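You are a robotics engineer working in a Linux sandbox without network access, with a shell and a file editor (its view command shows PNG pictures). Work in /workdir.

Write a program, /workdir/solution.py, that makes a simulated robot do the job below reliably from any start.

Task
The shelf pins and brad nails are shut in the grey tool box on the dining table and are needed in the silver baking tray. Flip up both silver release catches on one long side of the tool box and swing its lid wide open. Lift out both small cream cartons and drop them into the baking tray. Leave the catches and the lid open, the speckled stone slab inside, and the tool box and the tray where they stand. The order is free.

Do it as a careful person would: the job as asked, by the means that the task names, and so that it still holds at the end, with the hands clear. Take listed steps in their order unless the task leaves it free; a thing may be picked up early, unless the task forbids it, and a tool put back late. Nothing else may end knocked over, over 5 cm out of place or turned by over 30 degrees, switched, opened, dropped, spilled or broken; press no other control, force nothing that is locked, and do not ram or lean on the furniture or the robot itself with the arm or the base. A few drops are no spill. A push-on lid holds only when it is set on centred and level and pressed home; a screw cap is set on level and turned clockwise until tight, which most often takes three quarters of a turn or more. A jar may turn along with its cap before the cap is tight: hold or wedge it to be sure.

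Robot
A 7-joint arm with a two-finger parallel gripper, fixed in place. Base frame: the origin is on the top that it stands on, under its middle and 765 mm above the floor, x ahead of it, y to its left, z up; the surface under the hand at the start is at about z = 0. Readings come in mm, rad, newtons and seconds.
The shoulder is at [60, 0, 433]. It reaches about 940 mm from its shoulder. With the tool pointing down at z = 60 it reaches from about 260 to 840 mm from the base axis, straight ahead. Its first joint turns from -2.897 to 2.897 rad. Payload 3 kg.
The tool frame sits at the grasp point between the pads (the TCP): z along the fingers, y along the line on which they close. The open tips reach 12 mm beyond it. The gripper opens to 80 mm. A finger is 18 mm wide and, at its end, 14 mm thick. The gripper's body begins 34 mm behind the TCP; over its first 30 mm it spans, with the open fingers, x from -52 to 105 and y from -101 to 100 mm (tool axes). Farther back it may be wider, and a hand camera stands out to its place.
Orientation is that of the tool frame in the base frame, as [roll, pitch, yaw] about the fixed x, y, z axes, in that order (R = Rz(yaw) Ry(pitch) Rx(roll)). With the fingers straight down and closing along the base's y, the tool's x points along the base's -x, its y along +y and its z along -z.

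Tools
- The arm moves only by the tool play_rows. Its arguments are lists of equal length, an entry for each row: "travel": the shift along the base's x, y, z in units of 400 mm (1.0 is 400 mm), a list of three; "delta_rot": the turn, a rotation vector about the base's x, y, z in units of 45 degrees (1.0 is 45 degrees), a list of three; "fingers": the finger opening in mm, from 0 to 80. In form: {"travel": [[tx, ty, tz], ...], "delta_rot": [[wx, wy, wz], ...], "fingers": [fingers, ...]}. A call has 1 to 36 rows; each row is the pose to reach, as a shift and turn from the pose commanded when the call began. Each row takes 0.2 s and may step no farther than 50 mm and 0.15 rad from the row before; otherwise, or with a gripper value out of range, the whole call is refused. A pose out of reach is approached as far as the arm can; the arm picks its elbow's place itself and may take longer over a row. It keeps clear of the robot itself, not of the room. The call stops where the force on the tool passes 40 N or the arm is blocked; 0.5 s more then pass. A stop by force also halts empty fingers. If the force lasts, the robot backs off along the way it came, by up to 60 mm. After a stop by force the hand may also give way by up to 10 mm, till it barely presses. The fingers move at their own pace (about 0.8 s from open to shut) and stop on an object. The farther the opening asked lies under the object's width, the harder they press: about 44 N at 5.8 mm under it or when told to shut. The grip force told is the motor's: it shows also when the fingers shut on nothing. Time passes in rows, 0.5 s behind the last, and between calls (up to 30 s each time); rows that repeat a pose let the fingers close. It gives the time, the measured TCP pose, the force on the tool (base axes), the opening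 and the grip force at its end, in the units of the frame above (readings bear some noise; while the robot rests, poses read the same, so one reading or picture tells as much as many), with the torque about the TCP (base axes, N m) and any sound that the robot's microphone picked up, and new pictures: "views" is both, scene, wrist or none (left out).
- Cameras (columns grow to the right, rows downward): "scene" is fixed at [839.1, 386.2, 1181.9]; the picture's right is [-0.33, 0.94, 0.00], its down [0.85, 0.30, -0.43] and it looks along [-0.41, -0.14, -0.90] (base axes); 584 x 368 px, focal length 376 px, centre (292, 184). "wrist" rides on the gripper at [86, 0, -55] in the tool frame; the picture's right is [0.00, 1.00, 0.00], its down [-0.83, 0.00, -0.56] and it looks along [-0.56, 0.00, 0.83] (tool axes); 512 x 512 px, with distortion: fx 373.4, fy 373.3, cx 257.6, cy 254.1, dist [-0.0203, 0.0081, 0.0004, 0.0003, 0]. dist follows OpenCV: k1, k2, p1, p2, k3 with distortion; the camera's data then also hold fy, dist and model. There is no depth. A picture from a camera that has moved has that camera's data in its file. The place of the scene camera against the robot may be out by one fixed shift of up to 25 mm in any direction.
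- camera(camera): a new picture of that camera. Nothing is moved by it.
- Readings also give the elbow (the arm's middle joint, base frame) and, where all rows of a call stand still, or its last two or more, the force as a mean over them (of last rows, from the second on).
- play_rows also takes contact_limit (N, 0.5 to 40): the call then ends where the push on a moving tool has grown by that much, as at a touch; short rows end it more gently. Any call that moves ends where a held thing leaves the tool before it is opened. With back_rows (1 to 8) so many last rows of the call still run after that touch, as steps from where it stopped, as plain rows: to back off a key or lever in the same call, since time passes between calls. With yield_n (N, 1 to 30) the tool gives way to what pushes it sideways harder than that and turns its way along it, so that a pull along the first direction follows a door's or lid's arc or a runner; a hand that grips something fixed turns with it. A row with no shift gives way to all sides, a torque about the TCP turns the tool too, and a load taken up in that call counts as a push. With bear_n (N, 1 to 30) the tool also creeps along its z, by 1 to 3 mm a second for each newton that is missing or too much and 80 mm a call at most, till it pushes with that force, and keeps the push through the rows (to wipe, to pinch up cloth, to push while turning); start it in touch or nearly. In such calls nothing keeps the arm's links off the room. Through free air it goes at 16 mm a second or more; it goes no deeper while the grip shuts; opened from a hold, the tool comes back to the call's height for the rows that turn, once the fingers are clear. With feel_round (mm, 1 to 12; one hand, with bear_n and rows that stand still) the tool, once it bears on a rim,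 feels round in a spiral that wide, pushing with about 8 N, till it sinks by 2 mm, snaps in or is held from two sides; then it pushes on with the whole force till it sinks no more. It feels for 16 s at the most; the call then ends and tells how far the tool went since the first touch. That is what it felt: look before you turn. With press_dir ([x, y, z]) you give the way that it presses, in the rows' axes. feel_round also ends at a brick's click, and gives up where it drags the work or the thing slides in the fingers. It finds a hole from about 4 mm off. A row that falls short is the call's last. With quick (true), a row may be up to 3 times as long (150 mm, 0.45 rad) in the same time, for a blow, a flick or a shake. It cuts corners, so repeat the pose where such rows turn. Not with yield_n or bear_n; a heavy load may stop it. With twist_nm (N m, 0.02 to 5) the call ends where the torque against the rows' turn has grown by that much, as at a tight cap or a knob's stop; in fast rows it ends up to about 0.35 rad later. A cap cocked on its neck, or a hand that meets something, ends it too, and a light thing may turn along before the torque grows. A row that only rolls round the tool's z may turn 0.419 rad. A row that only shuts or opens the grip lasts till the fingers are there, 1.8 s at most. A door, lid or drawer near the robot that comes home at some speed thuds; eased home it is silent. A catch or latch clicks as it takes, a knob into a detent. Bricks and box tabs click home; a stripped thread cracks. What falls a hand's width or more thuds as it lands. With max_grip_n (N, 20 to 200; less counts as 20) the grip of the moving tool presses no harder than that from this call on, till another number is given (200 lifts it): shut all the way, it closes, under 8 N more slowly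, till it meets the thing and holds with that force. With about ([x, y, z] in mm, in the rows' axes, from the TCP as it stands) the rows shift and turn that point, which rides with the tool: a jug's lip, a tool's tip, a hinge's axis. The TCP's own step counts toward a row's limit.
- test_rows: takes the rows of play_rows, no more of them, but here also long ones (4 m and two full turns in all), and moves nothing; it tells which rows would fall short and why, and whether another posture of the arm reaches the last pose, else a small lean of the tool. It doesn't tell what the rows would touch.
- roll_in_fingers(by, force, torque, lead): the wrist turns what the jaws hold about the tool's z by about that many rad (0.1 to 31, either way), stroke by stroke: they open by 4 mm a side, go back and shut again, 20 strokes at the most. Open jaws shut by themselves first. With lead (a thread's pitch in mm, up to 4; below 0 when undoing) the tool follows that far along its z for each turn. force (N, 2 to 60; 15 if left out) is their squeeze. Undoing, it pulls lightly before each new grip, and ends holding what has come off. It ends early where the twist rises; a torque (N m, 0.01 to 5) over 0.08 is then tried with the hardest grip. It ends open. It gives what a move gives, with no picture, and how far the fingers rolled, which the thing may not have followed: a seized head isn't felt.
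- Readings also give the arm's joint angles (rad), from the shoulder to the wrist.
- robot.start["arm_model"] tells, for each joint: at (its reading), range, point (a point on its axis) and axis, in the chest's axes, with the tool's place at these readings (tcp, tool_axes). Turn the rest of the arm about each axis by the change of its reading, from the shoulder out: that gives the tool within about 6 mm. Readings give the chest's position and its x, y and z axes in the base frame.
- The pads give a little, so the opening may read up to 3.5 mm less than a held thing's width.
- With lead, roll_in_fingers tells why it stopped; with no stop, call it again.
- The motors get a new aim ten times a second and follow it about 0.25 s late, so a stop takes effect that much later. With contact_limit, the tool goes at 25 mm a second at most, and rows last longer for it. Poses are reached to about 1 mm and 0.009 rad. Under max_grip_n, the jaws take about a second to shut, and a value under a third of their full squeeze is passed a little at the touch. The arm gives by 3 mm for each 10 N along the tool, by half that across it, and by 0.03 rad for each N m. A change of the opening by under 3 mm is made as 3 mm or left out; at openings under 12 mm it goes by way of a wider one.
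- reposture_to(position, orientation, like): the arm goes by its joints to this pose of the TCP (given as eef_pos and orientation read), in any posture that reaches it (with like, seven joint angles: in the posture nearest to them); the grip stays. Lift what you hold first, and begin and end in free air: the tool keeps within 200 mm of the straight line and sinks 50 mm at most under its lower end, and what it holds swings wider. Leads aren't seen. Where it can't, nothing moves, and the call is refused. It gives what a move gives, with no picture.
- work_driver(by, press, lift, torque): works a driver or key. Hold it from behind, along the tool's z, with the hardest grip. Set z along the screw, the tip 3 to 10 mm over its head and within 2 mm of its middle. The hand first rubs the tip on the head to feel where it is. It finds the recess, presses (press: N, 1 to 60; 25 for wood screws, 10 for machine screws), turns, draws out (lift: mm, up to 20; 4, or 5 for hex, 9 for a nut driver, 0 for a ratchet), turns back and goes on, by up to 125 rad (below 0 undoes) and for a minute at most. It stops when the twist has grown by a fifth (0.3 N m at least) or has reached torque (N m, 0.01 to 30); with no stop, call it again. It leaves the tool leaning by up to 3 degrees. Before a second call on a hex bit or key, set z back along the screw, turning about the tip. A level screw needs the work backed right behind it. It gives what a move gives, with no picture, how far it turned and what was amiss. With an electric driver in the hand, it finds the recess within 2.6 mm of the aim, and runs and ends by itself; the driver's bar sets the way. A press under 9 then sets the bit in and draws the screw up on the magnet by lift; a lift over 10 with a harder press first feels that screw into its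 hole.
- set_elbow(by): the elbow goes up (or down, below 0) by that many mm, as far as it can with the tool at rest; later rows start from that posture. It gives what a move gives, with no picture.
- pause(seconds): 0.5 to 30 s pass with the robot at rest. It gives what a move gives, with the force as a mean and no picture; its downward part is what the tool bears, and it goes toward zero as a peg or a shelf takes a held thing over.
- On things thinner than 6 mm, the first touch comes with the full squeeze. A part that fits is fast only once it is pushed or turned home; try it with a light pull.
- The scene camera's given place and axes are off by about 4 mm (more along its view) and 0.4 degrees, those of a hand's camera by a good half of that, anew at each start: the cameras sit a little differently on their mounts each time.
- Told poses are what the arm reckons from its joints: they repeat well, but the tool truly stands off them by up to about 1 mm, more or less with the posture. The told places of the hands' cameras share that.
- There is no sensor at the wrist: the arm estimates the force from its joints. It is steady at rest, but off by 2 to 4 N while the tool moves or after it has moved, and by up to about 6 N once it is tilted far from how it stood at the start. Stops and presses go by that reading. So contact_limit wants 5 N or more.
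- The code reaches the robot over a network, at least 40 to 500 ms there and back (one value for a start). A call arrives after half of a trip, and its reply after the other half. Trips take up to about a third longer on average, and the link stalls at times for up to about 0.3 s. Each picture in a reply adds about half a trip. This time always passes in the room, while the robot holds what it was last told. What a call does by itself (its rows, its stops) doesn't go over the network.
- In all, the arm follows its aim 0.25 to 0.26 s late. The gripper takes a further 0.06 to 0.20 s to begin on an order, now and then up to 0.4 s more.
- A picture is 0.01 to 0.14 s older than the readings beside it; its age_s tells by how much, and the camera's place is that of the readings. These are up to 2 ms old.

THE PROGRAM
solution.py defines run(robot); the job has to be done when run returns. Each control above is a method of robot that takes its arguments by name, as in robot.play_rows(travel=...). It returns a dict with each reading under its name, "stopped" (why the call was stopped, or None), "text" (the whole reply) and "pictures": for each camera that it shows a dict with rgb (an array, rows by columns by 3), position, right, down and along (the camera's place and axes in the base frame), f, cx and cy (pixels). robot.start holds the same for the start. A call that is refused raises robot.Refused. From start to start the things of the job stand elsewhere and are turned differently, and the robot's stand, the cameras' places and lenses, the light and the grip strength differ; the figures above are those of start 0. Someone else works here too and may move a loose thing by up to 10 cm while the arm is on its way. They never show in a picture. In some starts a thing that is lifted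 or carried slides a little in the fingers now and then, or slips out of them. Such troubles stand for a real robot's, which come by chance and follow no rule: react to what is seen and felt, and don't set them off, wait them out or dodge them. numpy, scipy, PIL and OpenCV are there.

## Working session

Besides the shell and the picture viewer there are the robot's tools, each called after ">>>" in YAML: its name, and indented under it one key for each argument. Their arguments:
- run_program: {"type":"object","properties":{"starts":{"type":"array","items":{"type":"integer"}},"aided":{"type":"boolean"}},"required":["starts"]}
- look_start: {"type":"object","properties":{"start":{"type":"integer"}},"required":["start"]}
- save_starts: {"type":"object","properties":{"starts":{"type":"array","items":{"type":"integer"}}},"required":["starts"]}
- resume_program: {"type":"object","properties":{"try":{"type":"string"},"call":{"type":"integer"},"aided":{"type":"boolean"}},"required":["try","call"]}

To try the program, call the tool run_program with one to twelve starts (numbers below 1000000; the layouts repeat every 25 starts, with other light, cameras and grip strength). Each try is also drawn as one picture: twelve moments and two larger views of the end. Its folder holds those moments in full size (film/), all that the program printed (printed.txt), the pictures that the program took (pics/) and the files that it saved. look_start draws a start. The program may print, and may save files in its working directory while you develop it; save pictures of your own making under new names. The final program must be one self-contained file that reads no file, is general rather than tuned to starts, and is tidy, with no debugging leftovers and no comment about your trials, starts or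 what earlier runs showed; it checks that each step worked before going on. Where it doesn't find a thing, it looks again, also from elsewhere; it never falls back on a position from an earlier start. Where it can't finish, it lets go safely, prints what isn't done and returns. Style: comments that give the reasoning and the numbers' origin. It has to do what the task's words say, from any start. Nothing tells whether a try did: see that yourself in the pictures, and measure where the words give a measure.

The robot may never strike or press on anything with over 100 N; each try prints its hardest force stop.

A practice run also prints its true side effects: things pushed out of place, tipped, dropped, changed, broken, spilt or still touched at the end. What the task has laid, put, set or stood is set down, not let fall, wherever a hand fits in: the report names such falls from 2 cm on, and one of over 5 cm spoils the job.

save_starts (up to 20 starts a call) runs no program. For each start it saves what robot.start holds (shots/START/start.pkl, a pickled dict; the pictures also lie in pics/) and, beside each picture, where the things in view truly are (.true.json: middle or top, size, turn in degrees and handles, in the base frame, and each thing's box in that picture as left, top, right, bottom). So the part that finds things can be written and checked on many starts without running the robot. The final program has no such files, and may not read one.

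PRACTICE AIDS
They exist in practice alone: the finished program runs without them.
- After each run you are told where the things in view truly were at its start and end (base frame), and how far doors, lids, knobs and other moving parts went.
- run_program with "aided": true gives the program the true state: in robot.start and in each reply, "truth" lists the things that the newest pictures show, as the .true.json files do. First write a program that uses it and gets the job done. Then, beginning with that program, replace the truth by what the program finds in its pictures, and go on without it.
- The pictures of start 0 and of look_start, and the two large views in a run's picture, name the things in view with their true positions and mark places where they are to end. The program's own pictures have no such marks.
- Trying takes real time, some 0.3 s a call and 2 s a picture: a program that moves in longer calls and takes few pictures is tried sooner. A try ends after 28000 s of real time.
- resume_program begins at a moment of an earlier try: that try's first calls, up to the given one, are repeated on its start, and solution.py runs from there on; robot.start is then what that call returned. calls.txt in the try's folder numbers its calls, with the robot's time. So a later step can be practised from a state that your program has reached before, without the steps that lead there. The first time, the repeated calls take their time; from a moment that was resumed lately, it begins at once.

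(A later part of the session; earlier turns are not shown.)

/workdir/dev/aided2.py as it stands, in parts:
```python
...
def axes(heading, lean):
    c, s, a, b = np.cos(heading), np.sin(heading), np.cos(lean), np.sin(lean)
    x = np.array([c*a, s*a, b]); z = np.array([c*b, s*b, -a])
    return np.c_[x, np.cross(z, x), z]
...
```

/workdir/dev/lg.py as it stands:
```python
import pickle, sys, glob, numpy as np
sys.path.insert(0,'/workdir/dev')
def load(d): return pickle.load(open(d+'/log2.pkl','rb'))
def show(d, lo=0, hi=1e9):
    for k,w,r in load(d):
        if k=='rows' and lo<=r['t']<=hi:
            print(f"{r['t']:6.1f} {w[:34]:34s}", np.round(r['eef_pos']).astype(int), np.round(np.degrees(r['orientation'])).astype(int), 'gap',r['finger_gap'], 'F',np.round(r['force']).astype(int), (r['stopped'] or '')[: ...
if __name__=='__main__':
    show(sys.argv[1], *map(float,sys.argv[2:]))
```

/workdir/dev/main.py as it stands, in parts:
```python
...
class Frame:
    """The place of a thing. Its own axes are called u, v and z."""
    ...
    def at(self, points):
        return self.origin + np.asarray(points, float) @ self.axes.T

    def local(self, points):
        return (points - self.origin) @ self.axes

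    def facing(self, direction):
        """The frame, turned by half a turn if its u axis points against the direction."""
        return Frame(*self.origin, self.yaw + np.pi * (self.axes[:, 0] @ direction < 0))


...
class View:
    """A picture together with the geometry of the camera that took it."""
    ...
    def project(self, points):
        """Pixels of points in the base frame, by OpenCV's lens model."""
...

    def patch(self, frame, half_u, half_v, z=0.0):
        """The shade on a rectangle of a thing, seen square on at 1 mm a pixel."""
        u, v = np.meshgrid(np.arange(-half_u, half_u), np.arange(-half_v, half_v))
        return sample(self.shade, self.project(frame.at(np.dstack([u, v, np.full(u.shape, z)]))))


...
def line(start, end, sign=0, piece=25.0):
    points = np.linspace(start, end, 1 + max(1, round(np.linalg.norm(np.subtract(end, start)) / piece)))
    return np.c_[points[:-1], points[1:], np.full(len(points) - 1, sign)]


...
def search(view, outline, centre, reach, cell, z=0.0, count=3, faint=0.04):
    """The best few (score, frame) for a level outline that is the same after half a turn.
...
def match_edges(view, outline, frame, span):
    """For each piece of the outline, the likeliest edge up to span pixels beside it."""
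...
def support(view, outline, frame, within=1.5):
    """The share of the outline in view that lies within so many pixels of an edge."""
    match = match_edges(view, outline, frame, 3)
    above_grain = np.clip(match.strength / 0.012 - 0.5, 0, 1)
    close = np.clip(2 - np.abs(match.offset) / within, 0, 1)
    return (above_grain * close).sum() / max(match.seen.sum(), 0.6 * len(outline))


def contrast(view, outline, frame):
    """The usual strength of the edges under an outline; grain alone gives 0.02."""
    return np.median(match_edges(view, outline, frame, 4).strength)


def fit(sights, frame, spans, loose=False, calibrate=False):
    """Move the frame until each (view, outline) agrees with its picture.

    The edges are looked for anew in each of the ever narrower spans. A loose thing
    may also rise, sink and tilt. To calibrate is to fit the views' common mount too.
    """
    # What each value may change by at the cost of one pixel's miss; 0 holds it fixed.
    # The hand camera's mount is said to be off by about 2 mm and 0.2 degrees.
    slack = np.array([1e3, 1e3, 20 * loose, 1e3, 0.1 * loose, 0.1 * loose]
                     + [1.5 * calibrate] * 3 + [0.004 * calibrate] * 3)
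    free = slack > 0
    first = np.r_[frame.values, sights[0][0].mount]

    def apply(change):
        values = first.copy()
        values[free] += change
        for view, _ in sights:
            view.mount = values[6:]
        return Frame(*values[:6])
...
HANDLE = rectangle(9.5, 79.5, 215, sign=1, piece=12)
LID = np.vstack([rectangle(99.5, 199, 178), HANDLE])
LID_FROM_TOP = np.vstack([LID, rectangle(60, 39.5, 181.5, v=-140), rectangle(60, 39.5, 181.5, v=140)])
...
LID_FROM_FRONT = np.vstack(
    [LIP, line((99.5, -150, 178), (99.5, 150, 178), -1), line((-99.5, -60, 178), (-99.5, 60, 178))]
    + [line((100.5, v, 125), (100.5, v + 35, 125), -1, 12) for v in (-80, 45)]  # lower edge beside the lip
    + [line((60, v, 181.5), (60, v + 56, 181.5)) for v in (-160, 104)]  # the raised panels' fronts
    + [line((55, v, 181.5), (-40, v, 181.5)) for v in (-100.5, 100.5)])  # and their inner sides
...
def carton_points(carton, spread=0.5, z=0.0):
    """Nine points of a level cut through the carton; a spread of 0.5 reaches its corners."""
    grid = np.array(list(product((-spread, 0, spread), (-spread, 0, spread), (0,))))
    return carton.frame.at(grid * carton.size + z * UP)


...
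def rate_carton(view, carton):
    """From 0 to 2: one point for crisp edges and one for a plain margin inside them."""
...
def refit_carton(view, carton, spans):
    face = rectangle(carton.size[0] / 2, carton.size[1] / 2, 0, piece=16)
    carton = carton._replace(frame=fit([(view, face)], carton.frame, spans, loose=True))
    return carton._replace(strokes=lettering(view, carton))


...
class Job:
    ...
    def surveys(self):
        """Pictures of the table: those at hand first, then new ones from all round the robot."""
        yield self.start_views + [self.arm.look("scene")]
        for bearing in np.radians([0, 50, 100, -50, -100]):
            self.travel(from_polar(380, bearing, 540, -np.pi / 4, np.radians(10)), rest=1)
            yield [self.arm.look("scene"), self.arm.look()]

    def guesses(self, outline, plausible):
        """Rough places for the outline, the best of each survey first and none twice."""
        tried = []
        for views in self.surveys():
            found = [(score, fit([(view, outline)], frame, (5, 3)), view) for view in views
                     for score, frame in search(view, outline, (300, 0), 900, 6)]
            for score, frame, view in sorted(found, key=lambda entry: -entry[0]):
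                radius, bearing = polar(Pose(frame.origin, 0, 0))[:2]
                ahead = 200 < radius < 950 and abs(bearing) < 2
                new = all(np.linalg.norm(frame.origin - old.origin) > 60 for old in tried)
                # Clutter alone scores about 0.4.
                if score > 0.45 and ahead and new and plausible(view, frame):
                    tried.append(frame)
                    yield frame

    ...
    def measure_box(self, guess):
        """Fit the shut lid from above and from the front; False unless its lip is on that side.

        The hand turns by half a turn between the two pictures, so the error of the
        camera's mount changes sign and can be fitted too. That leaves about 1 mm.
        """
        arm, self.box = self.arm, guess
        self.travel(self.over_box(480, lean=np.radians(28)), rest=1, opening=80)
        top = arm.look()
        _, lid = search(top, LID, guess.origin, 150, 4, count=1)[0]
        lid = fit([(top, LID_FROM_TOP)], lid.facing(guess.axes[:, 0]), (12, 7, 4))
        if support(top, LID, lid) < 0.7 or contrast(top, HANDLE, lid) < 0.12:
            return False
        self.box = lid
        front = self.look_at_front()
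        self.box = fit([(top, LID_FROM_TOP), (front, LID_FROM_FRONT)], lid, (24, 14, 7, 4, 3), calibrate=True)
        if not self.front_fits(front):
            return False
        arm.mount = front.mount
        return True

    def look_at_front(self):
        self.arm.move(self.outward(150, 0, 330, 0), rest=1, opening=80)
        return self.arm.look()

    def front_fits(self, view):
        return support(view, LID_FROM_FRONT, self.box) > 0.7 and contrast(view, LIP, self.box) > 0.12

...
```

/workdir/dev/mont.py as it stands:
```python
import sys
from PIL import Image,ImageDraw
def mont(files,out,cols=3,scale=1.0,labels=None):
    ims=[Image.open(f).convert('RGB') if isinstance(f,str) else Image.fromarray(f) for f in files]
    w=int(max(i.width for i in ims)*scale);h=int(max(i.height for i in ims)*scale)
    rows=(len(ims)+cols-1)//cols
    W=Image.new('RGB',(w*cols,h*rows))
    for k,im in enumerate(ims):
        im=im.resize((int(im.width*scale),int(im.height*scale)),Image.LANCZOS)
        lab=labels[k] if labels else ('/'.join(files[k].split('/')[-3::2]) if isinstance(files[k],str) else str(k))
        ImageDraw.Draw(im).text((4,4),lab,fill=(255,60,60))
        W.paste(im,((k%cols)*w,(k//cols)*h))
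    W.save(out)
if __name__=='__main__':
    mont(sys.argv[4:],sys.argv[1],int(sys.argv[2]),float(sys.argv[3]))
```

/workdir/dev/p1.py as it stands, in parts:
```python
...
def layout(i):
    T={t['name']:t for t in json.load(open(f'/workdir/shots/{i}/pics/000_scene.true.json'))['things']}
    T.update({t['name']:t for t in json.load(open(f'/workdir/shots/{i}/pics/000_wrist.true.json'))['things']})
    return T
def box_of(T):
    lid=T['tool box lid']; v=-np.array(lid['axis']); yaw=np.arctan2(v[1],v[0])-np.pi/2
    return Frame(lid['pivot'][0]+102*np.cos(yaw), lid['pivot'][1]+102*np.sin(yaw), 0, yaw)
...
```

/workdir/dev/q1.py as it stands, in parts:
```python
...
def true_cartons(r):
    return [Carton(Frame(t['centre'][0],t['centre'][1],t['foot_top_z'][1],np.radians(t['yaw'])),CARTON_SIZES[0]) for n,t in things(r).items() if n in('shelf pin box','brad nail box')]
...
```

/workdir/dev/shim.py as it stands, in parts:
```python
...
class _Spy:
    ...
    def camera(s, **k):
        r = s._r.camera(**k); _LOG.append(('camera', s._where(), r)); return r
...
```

```bash
cd /workdir/dev && cat > q12.py <<'EOF'
"""With the true box pose: fit mount (+ focal scale) to top and front views."""
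import lg, glob, numpy as np, sys
from main import *
from p1 import layout, box_of
rows=[]
for d in sorted(glob.glob('/workdir/runs/0[12]*')):
    try: L=lg.load(d)
    except Exception: continue
    n=int(d.split('start')[1]); B=box_of(layout(n%25))
    top=[r for k,w,r in L if k=='camera' and w.startswith('measure_box')]
    front=[r for k,w,r in L if k=='camera' and w.startswith('look_at_front<measure_box')]
    if not front: continue
    V=[View(top[0]['pictures']['wrist']),View(front[0]['pictures']['wrist'])]; O=[LID_FROM_TOP,LID_FROM_FRONT]; f0=V[0].focal.copy()
    out=[]
    for use in ([1,1,1,1,1,1,0],[1,1,0,1,1,1,1],[1,1,1,1,1,1,1]):
        use=np.array(use,bool); S=np.array([5,5,10,.01,.01,.01,.05])
        def app(x):
            p=np.zeros(7); p[use]=x
            for v in V: v.mount=p[:6]; v.focal=f0*(1+p[6])
            return p
        x=np.zeros(use.sum())
        for span in (24,14,7,4,3):
            app(x); Ms=[match_edges(v,o,B,span) for v,o in zip(V,O)]
            def res(x):
                app(x)
                return np.concatenate([x/S[use]]+[((v.project(B.at((o[:,:3]+o[:,3:6])/2))-m.pixel)*m.normal).sum(1)*np.minimum(m.strength/.05,1) for v,o,m in zip(V,O,Ms)])
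            r=least_squares(res,x,loss='cauchy',f_scale=span/4,x_scale='jac'); x=r.x
        out.append((app(x).copy(),r.cost))
    print(n,'shift only: z %5.1f cost %4.1f | focal only: %5.2f%% cost %4.1f | both z %5.1f f %5.2f%% cost %4.1f'%(out[0][0][2],out[0][1],100*out[1][0][6],out[1][1],out[2][0][2],100*out[2][0][6],out[2][1]), out[0][0][:2].round(1), np.degrees(out[0][0][3:6]).round(2))
    rows.append(np.r_[out[0][0],out[2][0]])
R=np.array(rows); np.set_printoptions(suppress=True,linewidth=200); print(R.mean(0).round(4)); print(R.std(0).round(4))
EOF
python q12.py
```

```text
14 shift only: z   2.1 cost 20.0 | focal only:  0.53% cost 19.2 | both z  -9.4 f  3.01% cost 16.2 [-2.1 -3.7] [-0.04  0.98  0.04]
15 shift only: z  -1.0 cost 16.4 | focal only: -0.30% cost 17.1 | both z -17.9 f  4.23% cost 21.1 [3.3 4.1] [ 0.55  0.06 -0.08]
14 shift only: z   2.1 cost 19.9 | focal only:  0.55% cost 19.1 | both z  -8.5 f  2.78% cost 16.6 [-1.6 -3.5] [-0.01  0.93  0.06]
17 shift only: z  -1.4 cost 14.0 | focal only: -0.36% cost 14.3 | both z  -7.2 f  1.46% cost 15.1 [0.9 7.4] [ 1.24 -0.06 -0.08]
2 shift only: z   1.2 cost 24.4 | focal only:  0.33% cost 24.4 | both z   0.2 f  0.35% cost 24.1 [-1.3  4. ] [0.67 0.41 0.14]
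20 shift only: z   3.0 cost 10.7 | focal only:  0.84% cost 10.0 | both z  -0.2 f  0.89% cost 10.0 [-0.7 -0. ] [ 0.    0.25 -0.07]
100 shift only: z   3.4 cost 18.6 | focal only:  0.93% cost 17.9 | both z  -0.6 f  1.09% cost 17.6 [-3.4 -1.1] [-0.52  0.38 -0.2 ]
101 shift only: z  -2.7 cost 19.0 | focal only: -0.70% cost 19.6 | both z  -6.3 f  0.95% cost 19.5 [-3.5  1.4] [0.69 0.61 0.09]
103 shift only: z  -2.4 cost 17.7 | focal only: -0.59% cost 17.9 | both z -15.4 f  3.37% cost 15.5 [2. 1.] [0.49 0.21 0.15]
104 shift only: z   1.0 cost 14.6 | focal only:  0.28% cost 14.5 | both z  -0.7 f  0.47% cost 14.4 [-1.5  0.6] [-0.17 -0.04 -0.17]
105 shift only: z  -7.1 cost 18.6 | focal only: -1.86% cost 18.8 | both z  -4.0 f -0.81% cost 18.4 [ 2.3 -2.5] [-0.38 -0.25  0.24]
106 shift only: z   1.0 cost 14.5 | focal only:  0.27% cost 14.4 | both z  -1.9 f  0.78% cost 15.0 [-1.3  4.2] [0.69 0.35 0.21]
107 shift only: z  -4.9 cost 18.5 | focal only: -1.25% cost 17.5 | both z -18.6 f  3.44% cost 19.8 [-1.1  2.8] [-0.02 -0.04  0.15]
108 shift only: z  -5.7 cost 12.0 | focal only: -1.44% cost 14.1 | both z -10.4 f  1.23% cost 11.7 [-1.3  2. ] [ 0.02  0.04 -0.02]
109 shift only: z   0.3 cost 17.8 | focal only:  0.09% cost 17.7 | both z  -1.3 f  0.44% cost 17.6 [ 0.2 -2.8] [-0.66 -0.16  0.06]
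110 shift only: z  -0.5 cost 28.4 | focal only: -0.11% cost 29.2 | both z -14.2 f  3.79% cost 25.3 [-6.9 -4.6] [-0.87  1.34 -0.04]
111 shift only: z   4.7 cost 12.4 | focal only:  1.25% cost 12.2 | both z   2.4 f  0.62% cost 11.9 [-4.4  0.7] [ 0.26  0.19 -0.03]
112 shift only: z   1.3 cost 13.3 | focal only:  0.35% cost 13.6 | both z   2.6 f -0.35% cost 13.3 [ 3.9 -0.8] [ 0.01 -0.54 -0.16]
125 shift only: z  -1.9 cost 16.3 | focal only: -0.46% cost 16.1 | both z  -8.5 f  1.72% cost 15.9 [0.7 3.1] [0.47 0.38 0.29]
126 shift only: z  -0.9 cost 21.9 | focal only: -0.24% cost 22.1 | both z  -4.1 f  0.85% cost 21.4 [2.7 4.5] [ 0.7  -0.4  -0.23]
129 shift only: z   0.3 cost 18.0 | focal only:  0.09% cost 18.0 | both z  -3.4 f  0.98% cost 17.4 [-1.5 -0.6] [-0.29  0.33  0.  ]
130 shift only: z  -0.7 cost 19.4 | focal only: -0.19% cost 19.4 | both z   0.4 f -0.31% cost 19.3 [-0.3 -0.7] [-0.53 -0.33 -0.07]
133 shift only: z  -0.7 cost 20.4 | focal only: -0.19% cost 20.5 | both z  -5.0 f  1.13% cost 19.7 [ 1.6 -1. ] [-0.52  0.69  0.38]
137 shift only: z  -0.3 cost 15.1 | focal only: -0.05% cost 15.0 | both z  -5.1 f  1.38% cost 14.6 [ 1.1 -3. ] [ 0.08 -0.16 -0.09]
150 shift only: z  -0.0 cost  9.9 | focal only: -0.02% cost  9.9 | both z   3.5 f -0.94% cost 10.6 [-2.9  1.3] [0.11 0.42 0.21]
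151 shift only: z   2.0 cost 13.1 | focal only:  0.54% cost 13.1 | both z   0.6 f  0.37% cost 14.1 [0.1 1.1] [ 0.55 -0.14  0.06]
154 shift only: z   1.6 cost 21.9 | focal only:  0.40% cost 22.2 | both z   3.5 f -0.55% cost 21.6 [0.9 4.5] [0.66 0.09 0.04]
155 shift only: z  -2.5 cost 23.7 | focal only: -0.60% cost 23.2 | both z -11.5 f  2.32% cost 20.8 [ 1.7 -2.3] [-0.78 -0.4   0.09]
156 shift only: z   1.3 cost 19.9 | focal only:  0.32% cost 19.7 | both z -10.3 f  3.01% cost 17.6 [-5.6 -1.3] [ 0.01  0.51 -0.08]
158 shift only: z  -0.8 cost 12.5 | focal only: -0.21% cost 12.6 | both z  -2.5 f  0.45% cost 12.4 [-4.9  1.6] [0.3  0.43 0.1 ]
161 shift only: z   0.9 cost 21.5 | focal only:  0.25% cost 21.3 | both z  -2.6 f  0.94% cost 21.2 [-0.5 -3.2] [-0.61  0.07  0.07]
275 shift only: z  -4.5 cost 15.0 | focal only: -1.14% cost 15.9 | both z  -7.3 f  0.75% cost 14.6 [-2.4  2.9] [ 0.41 -0.06 -0.14]
276 shift only: z   0.1 cost 15.1 | focal only:  0.04% cost 15.1 | both z  -3.7 f  1.07% cost 15.4 [-4.4  2.8] [-0.07  0.2  -0.23]
280 shift only: z   1.9 cost 15.7 | focal only:  0.48% cost 16.4 | both z   3.8 f -0.52% cost 15.5 [3.5 3.3] [ 1.13 -0.37 -0.1 ]
283 shift only: z  -1.9 cost 13.7 | focal only: -0.49% cost 13.4 | both z   1.6 f -0.93% cost 13.7 [2.1 1.6] [ 0.52 -0.06 -0.34]
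288 shift only: z  -3.9 cost 16.5 | focal only: -1.04% cost 17.0 | both z  -0.3 f -0.95% cost 16.7 [-1.2  6. ] [ 0.89  0.16 -0.13]
291 shift only: z  -3.2 cost 11.5 | focal only: -0.82% cost 12.0 | both z  -6.8 f  0.96% cost 11.1 [-1.9  1.4] [ 0.08  0.33 -0.22]
293 shift only: z  -0.5 cost 14.4 | focal only: -0.12% cost 14.4 | both z  -4.7 f  1.12% cost 14.1 [0.9 1. ] [ 0.48 -0.34 -0.13]
294 shift only: z  -4.1 cost 15.2 | focal only: -1.05% cost 16.0 | both z -15.4 f  2.89% cost 13.0 [-1.8  1. ] [ 0.09 -0.03 -0.09]
297 shift only: z  -2.1 cost 20.1 | focal only: -0.55% cost 20.4 | both z   0.9 f -0.79% cost 20.3 [-1.1  5.7] [0.93 0.09 0.23]
298 shift only: z   2.2 cost 12.0 | focal only:  0.61% cost 11.9 | both z -10.7 f  3.42% cost 11.6 [-1.2  0.4] [0.13 0.27 0.12]
299 shift only: z  -0.1 cost  9.8 | focal only: -0.02% cost  9.7 | both z -14.5 f  3.74% cost 10.8 [1.2 0.1] [ 0.04  0.06 -0.06]
300 shift only: z  -2.6 cost  9.6 | focal only: -0.65% cost 10.9 | both z  -9.2 f  1.76% cost  9.0 [-0.9  0.5] [ 0.16  0.16 -0.05]
[-0.7132  0.9283 -0.5985  0.0028  0.0027 -0.      0.     -0.8726  0.9669 -5.1801  0.0029  0.0031  0.      0.012 ]
[2.4478 2.7781 2.5134 0.0088 0.0067 0.0027 0.     2.3906 2.8025 6.0467 0.0088 0.0067 0.0028 0.0143]
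```

```bash
cd /workdir/dev && sed -n 1,25p q1.py; cat > q13.py <<'EOF'
"""Apparent height error of lid (far), cartons (mid) and last look (near) with an uncalibrated camera."""
import lg, glob, numpy as np, sys
from main import *
from p1 import layout, box_of
from q1 import true_cartons
rows=[]
for d in sorted(glob.glob('/workdir/runs/0[12]*')):
    try: L=lg.load(d)
    except Exception: continue
    n=int(d.split('start')[1]); B=box_of(layout(n%25))
    cam=lambda s:[r for k,w,r in L if k=='camera' and w.startswith(s)]
    if not cam('pick_up'): continue
    top=View(cam('measure_box')[0]['pictures']['wrist'])
    s,g=search(top,LID,B.origin,150,4,count=1)[0]
    lid=fit([(top,LID_FROM_TOP)],g.facing(B.axes[:,0]),(16,12,7,4),loose=True)
    out=[lid.origin[2]]; dist=[top.origin[2]-178]
    for name in ('carton_sightings','pick_up'):
        es=[];ds=[]
        for r in cam(name):
            v=View(r['pictures']['wrist'])
            for c in true_cartons(r):
                p=v.project(carton_points(c))
                if not B.local(c.frame.origin)[1]<200 or (p<0).mean()>.2 or (p>512).mean()>.2 or abs(c.frame.origin[2]-84)>2: continue
                if name=='pick_up' and np.linalg.norm((c.frame.origin-r['eef_pos'])[:2])>35: continue
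                f=refit_carton(v,c,(12,6,3))
                if rate_carton(v,f)>1.7: es.append(f.frame.origin[2]-84); ds.append(v.origin[2]-84)
        out.append(np.median(es) if es else np.nan); dist.append(np.median(ds) if ds else np.nan)
    rows.append(out+dist+[n])
R=np.array(sorted(rows)); np.set_printoptions(suppress=True,linewidth=200); print(R.round(1))
ok=np.isfinite(R).all(1); print(np.polyfit(R[ok,0],R[ok,1],1),np.polyfit(R[ok,0],R[ok,2],1))
EOF
python q13.py
```

```text
from main import *
import lg, glob, sys
def things(r):
    tr=r.get('truth',[]); tr=tr['things'] if isinstance(tr,dict) else tr
    return {t['name']:t for t in tr}
def true_cartons(r):
    return [Carton(Frame(t['centre'][0],t['centre'][1],t['foot_top_z'][1],np.radians(t['yaw'])),CARTON_SIZES[0]) for n,t in things(r).items() if n in('shelf pin box','brad nail box')]
def looks(prefix, pattern='../runs/0*/log2.pkl'):
    for d in sorted(glob.glob(pattern)):
        L=lg.load(d[:-9]); mount=np.zeros(6); pose=None; note=None
        for k,w,r in L:
            if k=='note': mount=r['mount']; note=r
            if k=='rows': pose=r
            if k=='camera' and w.startswith(prefix) and 'wrist' in r['pictures']:
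                yield d.split('/')[2], pose, r, View(r['pictures']['wrist'],mount), note
if __name__=='__main__':
  rng=np.random.default_rng(0); good=[];bad=[]
  for d,pose,r,view,_ in looks('pick_up'):
    cs=true_cartons(r); c=min(cs,key=lambda c:np.linalg.norm((c.frame.origin-pose['eef_pos'])[:2]))
    if np.linalg.norm((c.frame.origin-pose['eef_pos'])[:2])>35: print('moved',d); continue
    for k in range(14):
        off=rng.normal(size=2)*1.5 if k<4 else (lambda a,l:l*np.array([np.cos(a),np.sin(a)]))(rng.uniform(0,6.3),rng.uniform(5,70))
        prior=c._replace(frame=Frame(*(c.frame.values+np.r_[off,2,rng.normal()*0.02,0,0])))
        now=refit_carton(view,prior,(24,12,6,3))
        err=now.frame.origin-c.frame.origin; shift=np.linalg.norm((now.frame.origin-prior.frame.origin)[:2])Traceback (most recent call last):
  File "/workdir/dev/q13.py", line 24, in <module>
    if name=='pick_up' and np.linalg.norm((c.frame.origin-r['eef_pos'])[:2])>35: continue
                                                          ~^^^^^^^^^^^
KeyError: 'eef_pos'
```

```bash
cd /workdir/dev && sed -i "s/(c.frame.origin-r\['eef_pos'\])\[:2\])>35/(c.frame.origin-v.origin)[:2])>90/" q13.py && python q13.py
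```

```text
[[ -7.3  -3.4  -7.2 389.4 277.5 112.4 105. ]
 [ -5.8  -4.2  -6.7 389.4 277.6 110.3 108. ]
 [ -5.4  -3.9   nan 389.6 277.6   nan 107. ]
 [ -4.3  -3.6  -1.7 389.5 277.4 110.  294. ]
 [ -4.1  -2.6  -5.2 388.9 277.3 110.6 275. ]
 [ -4.   -0.6  -4.  388.6 276.9 111.8 288. ]
 [ -3.3  -0.8  -3.6 388.3 277.1 111.2 291. ]
 [ -2.5   0.1  -3.  389.4 277.1 111.6 300. ]
 [ -2.4  -1.7  -3.4 389.3 277.1 110.  155. ]
 [ -2.    0.8  -1.4 389.3 277.6 111.8 283. ]
 [ -1.9   0.4  -2.3 388.8 277.2 111.4 297. ]
 [ -1.8   0.7  -2.6 389.1 277.  111.5 103. ]
 [ -1.8   1.8  -1.8 389.4 278.  113.  125. ]
 [ -1.7  -0.1  -2.3 388.8 276.3 111.  101. ]
 [ -1.5  -1.5  -3.1 389.4 277.6 109.7  17. ]
 [ -1.3   0.   -1.8 389.1 277.7 111.7 130. ]
 [ -1.1   1.1  -2.2 389.  277.  111.   15. ]
 [ -0.8  -0.3   nan 389.  276.6   nan 133. ]
 [ -0.3   0.1  -0.6 388.9 277.3 110.  293. ]
 [ -0.2   2.   -1.4 389.3 277.4 112.  126. ]
 [ -0.1   2.6  -0.1 389.1 277.4 111.2 150. ]
 [ -0.    1.7  -0.  389.1 277.2 112.  276. ]
 [  0.    1.4  -1.1 389.2 277.6 110.9 299. ]
 [  0.2   0.4  -1.3 389.1 277.4 109.9 109. ]
 [  0.2   2.1  -0.4 388.6 276.9 111.1 129. ]
 [  0.5   1.3  -0.  388.7 278.1 111.1 137. ]
 [  0.7   2.9   0.1 389.6 277.7 112.  161. ]
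 [  0.8   1.1   0.1 389.3 278.  110.  104. ]
 [  1.    2.4   0.3 388.9 277.9 110.2 110. ]
 [  1.2   4.9   1.4 388.9 276.9 112.7 154. ]
 [  1.4   2.8   0.5 388.9 276.6 110.6 106. ]
 [  1.6   4.2   0.9 388.9 277.1 111.3 112. ]
 [  1.6   2.3   0.7 389.1 276.9 109.6 156. ]
 [  1.8   4.9   1.5 389.  277.9 112.    2. ]
 [  1.9   6.1   2.7 388.7 276.9 113.  280. ]
 [  2.2   6.4   nan 388.7 276.7   nan 151. ]
 [  2.2   4.3   1.2 389.1 278.1 111.6 298. ]
 [  2.9   5.    1.5 389.5 277.5 110.   14. ]
 [  3.    5.4   1.6 389.  277.4 109.2  14. ]
 [  3.1   4.3   2.4 388.2 277.1 110.3  20. ]
 [  3.4   4.6   2.2 388.4 277.2 110.2 100. ]
 [  4.9   6.9   nan 389.4 278.    nan 111. ]]
[0.94491262 1.89887866] [ 0.89940902 -0.57873602]
```

```bash
cd /workdir && cp dev/main.py dev/main_v4.py && python - <<'EOF'
s = open('dev/main.py').read()
def rep(a, b):
    global s
    assert s.count(a) == 1, a
    s = s.replace(a, b)
rep('''    # The hand camera's mount is said to be off by about 2 mm and 0.2 degrees.
    slack = np.array([1e3, 1e3, 20 * loose, 1e3, 0.1 * loose, 0.1 * loose]
                     + [1.5 * calibrate] * 3 + [0.004 * calibrate] * 3)
''', '''    # The hand camera's mount is off by about 2 mm and 0.2 degrees, and by up to 10 along its view.
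    slack = np.r_[1e3, 1e3, 20 * loose, 1e3, 0.1 * loose, 0.1 * loose,
                  np.array([2, 2, 8, 0.004, 0.004, 0.004]) * calibrate]
''')
rep('''        lid = fit([(top, LID_FROM_TOP)], lid.facing(guess.axes[:, 0]), (12, 7, 4))
''', '''        # The lid's size in this picture already tells how far the camera sits off along its view.
        lid = fit([(top, LID_FROM_TOP)], lid.facing(guess.axes[:, 0]), (18, 12, 7, 4), calibrate=True)
''')
rep('''        """Rough places for the outline, the best of each survey first and none twice."""
        tried = []
        for views in self.surveys():
''', '''        """Rough places for the outline, survey by survey and the best first."""
        for views in self.surveys():
            tried = []
''')
open('dev/main.py', 'w').write(s)
EOF
cd dev && cat > q14.py <<'EOF'
"""Box measurement under extra mount errors."""
import lg, glob, numpy as np, sys, importlib, cv2, multiprocessing as mp
M=importlib.import_module(sys.argv[1]); from scipy.spatial.transform import Rotation
from p1 import layout, box_of
K=float(sys.argv[2])
def off(p,sh,tu):
    A=np.array([p[k] for k in('right','down','along')]).T; A2=A@Rotation.from_rotvec(tu).as_matrix()
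    return dict(p,position=np.array(p['position'])+A@sh,right=A2[:,0],down=A2[:,1],along=A2[:,2])
def one(d):
    cv2.setNumThreads(1)
    try: L=lg.load(d)
    except Exception: return []
    n=int(d.split('start')[1]); B=box_of(layout(n%25)); rng=np.random.default_rng(n)
    cam=lambda s:[r['pictures']['wrist'] for k,w,r in L if k=='camera' and w.startswith(s)]
    if not cam('look_at_front<measure_box'): return []
    g=[r['args'][0][1] for k,w,r in L if k=='note' and w=='measure_box'][0]; out=[]
    for rep in range(3 if K else 1):
        sh=rng.normal(size=3)*[1.5,1.5,3]*K; tu=rng.normal(size=3)*np.radians(.2)*K
        pics=[off(cam('measure_box')[0],sh,tu),off(cam('look_at_front<measure_box')[0],sh,tu)]
        class R:
            start=dict(pictures={},eef_pos=[400,0,400],orientation=[np.pi,0,np.pi])
            def play_rows(s,**k): return dict(stopped=None,text='')
            def camera(s,camera): s.last=pics.pop(0); return dict(pictures=dict(wrist=s.last))
        r=R(); j=M.Job(r); ok=j.measure_box(M.Frame(*g))
        pts=[(112,v,135) for v in M.CATCH_V]; e=B.local(j.box.at(pts))-pts
        sup=M.support(M.View(r.last,j.arm.mount),M.LID_FROM_FRONT,j.box)
        out.append((n,ok,np.abs(e[:,0]).max(),np.abs(e[:,1]).max(),sup,*sh,*np.degrees(tu),*j.arm.mount[:3]))
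    return out
if __name__=='__main__':
    with mp.Pool(2) as P: R=np.array(sum(P.map(one,sorted(glob.glob('/workdir/runs/0[12]*'))),[]),float)
    np.set_printoptions(suppress=True,linewidth=200); ok=R[:,1]>0
    print(sys.argv[1:],'ok',ok.sum(),'/',len(R),'u err 50/90/max',np.percentile(R[ok,2],[50,90,100]).round(1),'v err',np.percentile(R[ok,3],[50,90,100]).round(1),'support min/5%',np.percentile(R[ok,4],[0,5]).round(2))
    print(R[~ok|(R[:,2:4].max(1)>5)].round(2))
EOF
python q14.py main_v4 0; python q14.py main 0; python q14.py main_v4 1.5 | head -20; python q14.py main 1.5
```

```text
['main_v4', '0'] ok 43 / 43 u err 50/90/max [0.8 1.4 2.1] v err [0.7 1.3 2.8] support min/5% [0.95 0.97]
[]
['main', '0'] ok 43 / 43 u err 50/90/max [0.8 1.5 2.1] v err [0.6 1.3 2.8] support min/5% [0.94 0.97]
[]
['main_v4', '1.5'] ok 118 / 129 u err 50/90/max [1.  1.9 3.4] v err [0.5 1.7 9. ] support min/5% [0.88 0.97]
[[ 14.     0.    10.18   1.01   0.49   0.84   6.16  -0.51   0.03  -0.15   0.1    0.     0.     0.  ]
 [ 14.     0.     9.86   1.11   0.47   0.84   6.16  -0.51   0.03  -0.15   0.1    0.     0.     0.  ]
 [105.     0.     0.47   8.7    0.24  -0.14   2.81   8.95  -0.02  -0.07   0.32   0.     0.     0.  ]
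 [105.     0.     0.47   8.7    0.19   0.13   1.83   7.21   0.17   0.33  -0.7    0.     0.     0.  ]
 [107.     0.    19.12   4.22   0.35   0.85  -4.25  -0.2    0.53  -0.45   0.18   0.     0.     0.  ]
 [108.     0.     0.64   6.61   0.64   6.58   0.12   9.06  -0.36   0.2    0.33   0.     0.     0.  ]
 [108.     0.     0.65   7.23   0.31  -4.3   -0.54   3.13   0.75  -0.1    0.28   0.     0.     0.  ]
 [125.     0.     1.61  10.6    0.22  -5.65  -6.1   -0.89  -0.12  -0.25  -0.17   0.     0.     0.  ]
 [126.     0.    14.22   0.95   0.15   0.15   0.26  10.45   0.27  -0.41   0.17   0.     0.     0.  ]
 [155.     1.     3.4    8.99   0.88   0.93  -3.13  -1.87   0.03   0.55  -0.82   1.39   4.96  -0.08]
 [280.     0.     1.18   7.77   0.11  -2.63   4.05  -7.9    0.04   0.25  -0.06   0.     0.     0.  ]
 [291.     0.     1.79   1.67   0.22  -1.39  -4.37   8.95  -0.37  -0.11   0.26   0.     0.     0.  ]]
['main', '1.5'] ok 124 / 129 u err 50/90/max [1.  2.  3.2] v err [0.5 1.8 3.1] support min/5% [0.94 0.97]
[[ 14.     0.    10.19   0.98   0.49   0.84   6.16  -0.51   0.03  -0.15   0.1    0.     0.     0.  ]
 [ 14.     0.     9.97   1.06   0.48   0.84   6.16  -0.51   0.03  -0.15   0.1    0.     0.     0.  ]
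 [108.     0.     5.65  21.25   0.45  -1.33   2.3   11.39   0.46  -0.46  -0.36   0.     0.     0.  ]
 [125.     0.     1.67   9.93   0.2   -5.65  -6.1   -0.89  -0.12  -0.25  -0.17   0.     0.     0.  ]
 [291.     0.    18.31  32.24   0.35  -1.39  -4.37   8.95  -0.37  -0.11   0.26   0.     0.     0.  ]]
```

```bash
cd /workdir && python - <<'EOF'
s = open('dev/main.py').read()
def rep(a, b):
    global s
    assert s.count(a) == 1, a
    s = s.replace(a, b)
rep('''    def patch(self, frame, half_u, half_v, z=0.0):''', '''    def remount(self, seen, place):
        """Shift the camera so that a thing seen in one frame stands at the given place; its new frame."""
        self.mount = self.mount + np.r_[(place - seen.origin) @ self.axes, 0, 0, 0]
        return Frame(*place, seen.yaw)

    def patch(self, frame, half_u, half_v, z=0.0):''')
a = s.index("        _, lid = search(top, LID, guess.origin"); b = s.index("        if not self.front_fits(front):\n            return False")
s = s[:a] + '''        # The box stands on the table. If it seems not to, the camera sits off along its view.
        _, lid = max((search(top, LID, guess.origin, 150, 4, z, count=1)[0] for z in range(-16, 17, 8)),
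                     key=lambda entry: entry[0])
        lid = top.remount(lid.facing(guess.axes[:, 0]), lid.origin * (1, 1, 0))
        lid = fit([(top, LID_FROM_TOP)], lid, (12, 7, 4), calibrate=True)
        if support(top, LID, lid) < 0.7 or contrast(top, HANDLE, lid) < 0.12:
            return False
        self.box = lid
        front = self.look_at_front()
        front.mount = top.mount
        _, from_front = search(front, LID_FROM_TOP, lid.origin, 40, 2, count=1)[0]
        lid = top.remount(lid, (lid.origin + from_front.origin) / 2)
        self.box = fit([(top, LID_FROM_TOP), (front, LID_FROM_FRONT)], lid, (14, 7, 4, 3), calibrate=True)
''' + s[b:]
open('dev/main.py', 'w').write(s)
EOF
cd dev; time python q14.py main 0; python q14.py main 1.5; python q14.py main 2.5
```

```text
['main', '0'] ok 40 / 43 u err 50/90/max [0.7 1.4 2. ] v err [0.5 1.3 2.7] support min/5% [0.94 0.97]
[[105.     0.    36.31  12.85   0.28  -0.     0.     0.    -0.    -0.     0.     0.     0.     0.  ]
 [130.     0.    18.78  23.28   0.2    0.     0.    -0.     0.     0.     0.     0.     0.     0.  ]
 [155.     0.    14.68  25.1    0.43   0.    -0.    -0.     0.     0.    -0.     0.     0.     0.  ]]
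['main', '1.5'] ok 124 / 129 u err 50/90/max [1.  2.  3.2] v err [0.5 1.7 3.2] support min/5% [0.94 0.97]
[[105.     0.    19.35   8.52   0.16  -0.14   2.81   8.95  -0.02  -0.07   0.32   0.     0.     0.  ]
 [105.     0.    18.87   9.85   0.19   0.13   1.83   7.21   0.17   0.33  -0.7    0.     0.     0.  ]
 [130.     0.    14.41  19.35   0.24  -4.    -1.08  -5.31  -0.35   0.39  -0.16   0.     0.     0.  ]
 [155.     0.    19.39  21.04   0.33   1.8    1.96   4.4   -0.28  -0.12  -0.03   0.     0.     0.  ]
 [155.     0.    19.66  23.74   0.4   -3.6   -1.44   2.44   0.23  -0.55  -0.07   0.     0.     0.  ]]
['main', '2.5'] ok 121 / 129 u err 50/90/max [1.2 2.3 4.3] v err [0.5 1.7 3.1] support min/5% [0.94 0.97]
[[105.     0.    10.51   3.1    0.26  -0.24   4.68  14.91  -0.03  -0.12   0.53   0.     0.     0.  ]
 [105.     0.    14.88  10.28   0.19   0.22   3.05  12.01   0.28   0.54  -1.17   0.     0.     0.  ]
 [106.     0.     8.87  32.7    0.2    2.65   1.09   6.4   -0.12   0.1   -0.08   0.     0.     0.  ]
 [110.     0.    24.49  11.72   0.3    0.94   0.51   9.29  -0.02  -0.66  -0.     0.     0.     0.  ]
 [110.     0.     7.83  19.28   0.36   1.95   4.53  14.07  -0.68  -0.29  -0.08   0.     0.     0.  ]
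 [155.     0.    19.19   9.54   0.25   3.     3.27   7.33  -0.46  -0.2   -0.05   0.     0.     0.  ]
 [155.     0.    19.73  24.11   0.39  -6.    -2.4    4.06   0.39  -0.91  -0.12   0.     0.     0.  ]
 [297.     0.     7.86  35.77   0.18   3.12   3.68   6.49  -0.11   0.11  -0.5    0.     0.     0.  ]]
real	0m17.260s
user	0m31.694s
sys	0m1.100s
```

```bash
cd /workdir/dev && cat > q15.py <<'EOF'
import lg, numpy as np, cv2, sys
from main import *
from p1 import layout, box_of
from mont import mont
def draw(im,v,o,f,c):
    for r in o:
        p=v.project(f.at([r[:3],r[3:6]])); cv2.line(im,tuple(p[0].round().astype(int)),tuple(p[1].round().astype(int)),c,1)
ims=[]
for d in ('014_start105','019_start155','014_start106'):
    L=lg.load('/workdir/runs/'+d); B=box_of(layout(int(d.split('start')[1])%25))
    p=[r['pictures']['wrist'] for k,w,r in L if k=='camera' and w.startswith('look_at_front<measure_box')][0]; v=View(p)
    c=search(v,LID_FROM_TOP,B.origin,40,2,count=1); print([(round(s,2),B.local(f.origin).round(1),round(f.yaw-B.yaw,2)) for s,f in c])
    im=p['rgb'].copy(); draw(im,v,LID_FROM_TOP,c[0][1],(255,0,0)); draw(im,v,LID_FROM_FRONT,B,(0,255,0)); ims.append(im)
mont(ims,'/workdir/v/a.png',3,1)
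EOF
python q15.py
```

```text
[(np.float64(0.37), array([ 4., -6.,  0.]), np.float64(0.03))]
[(np.float64(0.39), array([6., 0., 0.]), np.float64(-0.03))]
[(np.float64(0.44), array([4., 0., 0.]), np.float64(-0.03))]
```

View /workdir/v/a.png

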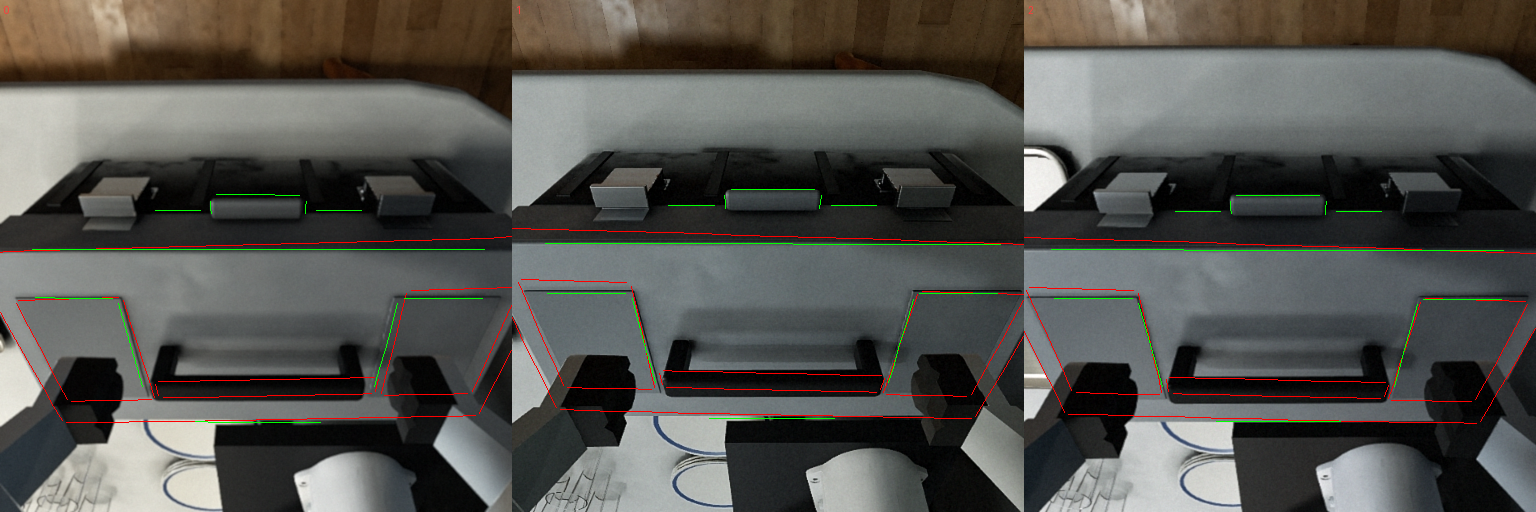

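```bash
cd /workdir && python - <<'EOF'
s = open('dev/main.py').read()
def rep(a, b):
    global s
    assert s.count(a) == 1, a
    s = s.replace(a, b)
rep('''        _, from_front = search(front, LID_FROM_TOP, lid.origin, 40, 2, count=1)[0]
        lid = top.remount(lid, (lid.origin + from_front.origin) / 2)
''', '''        from_front = max((Frame(*lid.at((u, v, 0)), lid.yaw) for u, v in product(range(-30, 31, 2), repeat=2)),
                         key=lambda frame: support(front, LID_FROM_FRONT, frame))
        lid = top.remount(lid, (lid.origin + from_front.origin) / 2)
''')
open('dev/main.py', 'w').write(s)
EOF
cd dev; time python q14.py main 0; python q14.py main 1.5; python q14.py main 2.5
```

```text
['main', '0'] ok 40 / 43 u err 50/90/max [0.7 1.4 2.1] v err [0.5 1.3 2.7] support min/5% [0.94 0.97]
[[105.     0.    48.37   9.29   0.23  -0.     0.     0.    -0.    -0.     0.     0.     0.     0.  ]
 [130.     0.    18.65  19.77   0.25   0.     0.    -0.     0.     0.     0.     0.     0.     0.  ]
 [155.     0.    19.41  16.07   0.29   0.    -0.    -0.     0.     0.    -0.     0.     0.     0.  ]]
['main', '1.5'] ok 123 / 129 u err 50/90/max [1.1 2.  3.2] v err [0.5 1.7 3.2] support min/5% [0.94 0.97]
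[[105.     0.     3.66   7.05   0.46  -0.14   2.81   8.95  -0.02  -0.07   0.32   0.     0.     0.  ]
 [105.     0.     3.52   7.65   0.59   0.13   1.83   7.21   0.17   0.33  -0.7    0.     0.     0.  ]
 [130.     0.    19.07   9.78   0.15  -4.    -1.08  -5.31  -0.35   0.39  -0.16   0.     0.     0.  ]
 [155.     0.    19.47  32.56   0.36   1.8    1.96   4.4   -0.28  -0.12  -0.03   0.     0.     0.  ]
 [155.     0.    48.83  20.14   0.3   -3.6   -1.44   2.44   0.23  -0.55  -0.07   0.     0.     0.  ]
 [156.     0.     0.77  14.88   0.14   1.39   3.72   6.94  -0.36  -0.41   0.17   0.     0.     0.  ]]
['main', '2.5'] ok 120 / 129 u err 50/90/max [1.2 2.3 4.3] v err [0.5 1.8 3.1] support min/5% [0.94 0.97]
[[105.     0.     4.19   6.04   0.48  -0.24   4.68  14.91  -0.03  -0.12   0.53   0.     0.     0.  ]
 [105.     0.     4.58   9.22   0.47   0.22   3.05  12.01   0.28   0.54  -1.17   0.     0.     0.  ]
 [106.     0.     3.61  18.48   0.55   2.65   1.09   6.4   -0.12   0.1   -0.08   0.     0.     0.  ]
 [110.     0.    18.89   7.41   0.22   0.94   0.51   9.29  -0.02  -0.66  -0.     0.     0.     0.  ]
 [110.     0.     5.51  22.08   0.24   1.95   4.53  14.07  -0.68  -0.29  -0.08   0.     0.     0.  ]
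 [155.     0.    19.2    7.62   0.25   3.     3.27   7.33  -0.46  -0.2   -0.05   0.     0.     0.  ]
 [155.     0.    49.08  19.45   0.22  -6.    -2.4    4.06   0.39  -0.91  -0.12   0.     0.     0.  ]
 [280.     0.    19.47  14.86   0.28   4.62 -11.58  -3.04  -0.3   -0.22  -0.02   0.     0.     0.  ]
 [297.     0.     4.48  47.47   0.12   3.12   3.68   6.49  -0.11   0.11  -0.5    0.     0.     0.  ]]
real	0m21.096s
user	0m39.176s
sys	0m0.986s
```

```bash
cd /workdir/dev && cat > q15.py <<'EOF'
import lg, numpy as np, cv2, sys
from main import *
from p1 import layout, box_of
from mont import mont
def draw(im,v,o,f,c):
    for r in o:
        p=v.project(f.at([r[:3],r[3:6]])); cv2.line(im,tuple(p[0].round().astype(int)),tuple(p[1].round().astype(int)),c,1)
ims=[]
for d in ('014_start105','019_start155','014_start106'):
    L=lg.load('/workdir/runs/'+d); B=box_of(layout(int(d.split('start')[1])%25))
    g=Frame(*[r['args'][0][1] for k,w,r in L if k=='note' and w=='measure_box'][0])
    p=[r['pictures']['wrist'] for k,w,r in L if k=='camera' and w.startswith('measure_box')][0]; v=View(p)
    c=[search(v,LID,g.origin,150,4,z,count=1)[0] for z in range(-16,17,8)]; print([(round(float(s),2),B.local(f.origin).round(1),round(float(f.yaw-B.yaw),2)) for s,f in c])
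    lid=max(c,key=lambda e:e[0])[1]
    lid=v.remount(lid.facing(g.axes[:,0]),lid.origin*(1,1,0)); im=p['rgb'].copy(); draw(im,v,LID_FROM_TOP,lid,(0,255,0))
    lid=fit([(v,LID_FROM_TOP)],lid,(12,7,4),calibrate=True); print(B.local(lid.origin),lid.yaw,v.mount,support(v,LID,lid))
    draw(im,v,LID_FROM_TOP,lid,(255,0,0)); ims.append(im)
mont(ims,'/workdir/v/a.png',3,1)
EOF
python q15.py
```

```text
[(0.6, array([  0.4,   0.8, -16. ]), 0.03), (0.67, array([ 0.4,  0.8, -8. ]), 0.03), (0.65, array([ 0.4, -3.2,  0. ]), -0.03), (0.64, array([  0.4, -27.2,   8. ]), -0.03), (0.68, array([  0.4, -11.2,  16. ]), -0.03)]
[-32.27960441  -6.22009178   0.        ] 0.0042370651315982236 [ 8.00417669e-03 -1.69903938e+00  1.25682935e+01  8.87613152e-02
  5.41687749e-04  5.71862044e-05] 0.8151813258139097
[(0.54, array([ -0.4,   8.1, -16. ]), -0.03), (0.6, array([-0.4,  4.1, -8. ]), -0.03), (0.6, array([-4.4,  0.1,  0. ]), -0.03), (0.63, array([-4.4, -3.9,  8. ]), -0.03), (0.66, array([ -4.4, -23.9,  16. ]), -0.03)]
[-30.58947391 -27.02072665   0.        ] 0.0028220101877418843 [ 9.58004269e-03 -1.72924343e+00  1.65712932e+01  7.58531203e-02
  1.60970006e-03  4.25653194e-05] 0.8145238868161219
[(0.5, array([  1.3,   5.8, -16. ]), -0.03), (0.56, array([ 1.3, -2.2, -8. ]), -0.03), (0.62, array([ 1.3, -2.2,  0. ]), -0.03), (0.61, array([-2.7, -2.2,  8. ]), -0.03), (0.6, array([ -2.7, -10.2,  16. ]), -0.03)]
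[-0.54276498 -2.50490853  0.        ] 0.003036762055734568 [-8.44597566e-05 -8.65054788e-03  1.35460025e+00  3.12501227e-03
 -1.23094535e-03 -1.17220093e-04] 1.0
```

View /workdir/v/a.png

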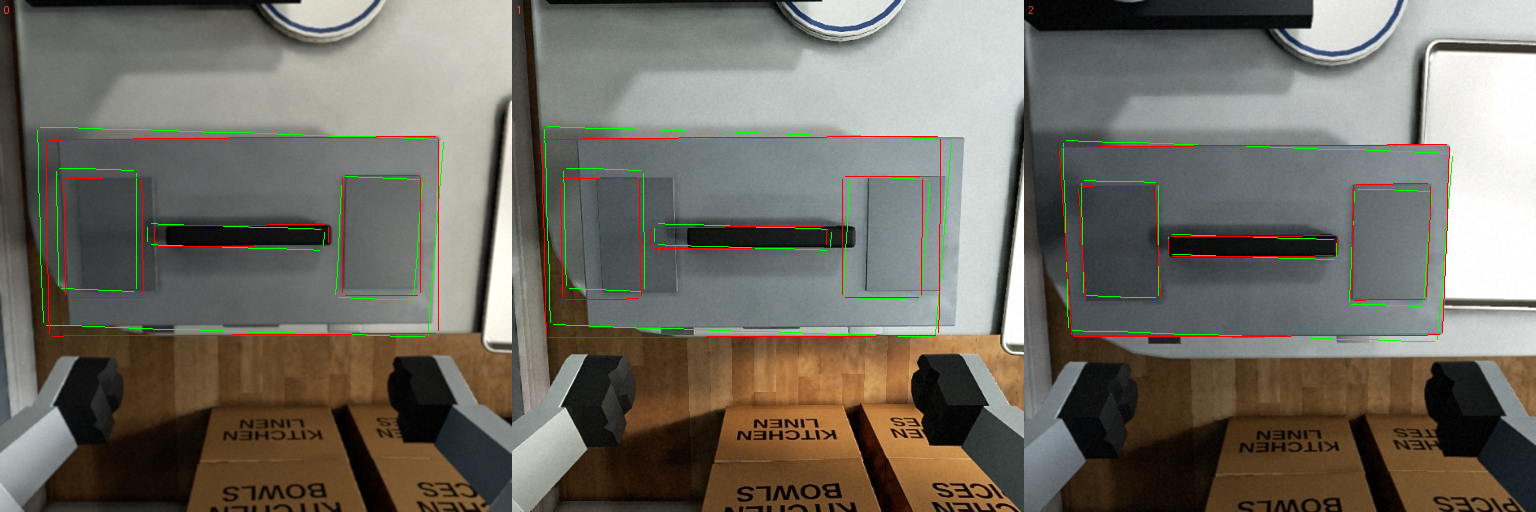

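```bash
cd /workdir && python - <<'EOF'
s = open('dev/main.py').read()
a = s.index("        # The box stands on the table. If it seems"); b = s.index("        if support(top, LID, lid) < 0.7")
s = s[:a] + '''        _, rough = search(top, LID_FROM_TOP, guess.origin, 150, 4, count=1)[0]
        rough = rough.facing(guess.axes[:, 0])
        # The box stands on the table. If it seems not to, the camera sits off along its view.
        lid = best_supported(top, LID_FROM_TOP, [
            fit([(top, LID_FROM_TOP)], Frame(*rough.at((0, v, z)), rough.yaw), (12, 7, 4))
            for v, z in product((-8, 8), range(-20, 21, 4))])
        lid = top.remount(lid, lid.origin * (1, 1, 0))
''' + s[b:]
a = s.index("        from_front = max("); b = s.index("        lid = top.remount(lid, (lid.origin")
s = s[:a] + '''        from_front = best_supported(front, LID_FROM_FRONT, [
            Frame(*lid.at((u, v, 0)), lid.yaw) for u, v in product(range(-30, 31, 2), repeat=2)])
''' + s[b:]
s = s.replace('''def contrast(view, outline, frame):''', '''def best_supported(view, outline, frames):
    return max(frames, key=lambda frame: support(view, outline, frame, within=1))


def contrast(view, outline, frame):''')
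open('dev/main.py', 'w').write(s)
EOF
cd dev; time python q14.py main 0; python q14.py main 1.5; python q14.py main 2.5
```

```text
['main', '0'] ok 42 / 43 u err 50/90/max [0.8 1.4 2.1] v err [0.7 1.2 2.9] support min/5% [0.94 0.97]
[[108.     0.     0.21   9.55   0.5    0.     0.     0.    -0.     0.     0.     0.     0.     0.  ]]
['main', '1.5'] ok 128 / 129 u err 50/90/max [1.1 2.1 2.8] v err [0.5 1.7 3.3] support min/5% [0.94 0.97]
[[155.     0.     3.43  11.95   0.3    0.93  -3.13  -1.87   0.03   0.55  -0.82   0.     0.     0.  ]]
['main', '2.5'] ok 126 / 129 u err 50/90/max [1.4 2.5 4.4] v err [0.6 2.1 3.7] support min/5% [0.94 0.97]
[[107.     0.     2.21  16.57   0.28  -1.25  -7.48 -12.47   0.24   0.25  -0.72   0.     0.     0.  ]
 [108.     0.     0.99   6.3    0.25  -7.16  -0.9    5.22   1.26  -0.17   0.47   0.     0.     0.  ]
 [299.     0.     0.67  10.06   0.28  -3.05  -3.42 -11.1    0.05   0.54  -0.18   0.     0.     0.  ]]
real	0m23.862s
user	0m45.642s
sys	0m0.664s
```

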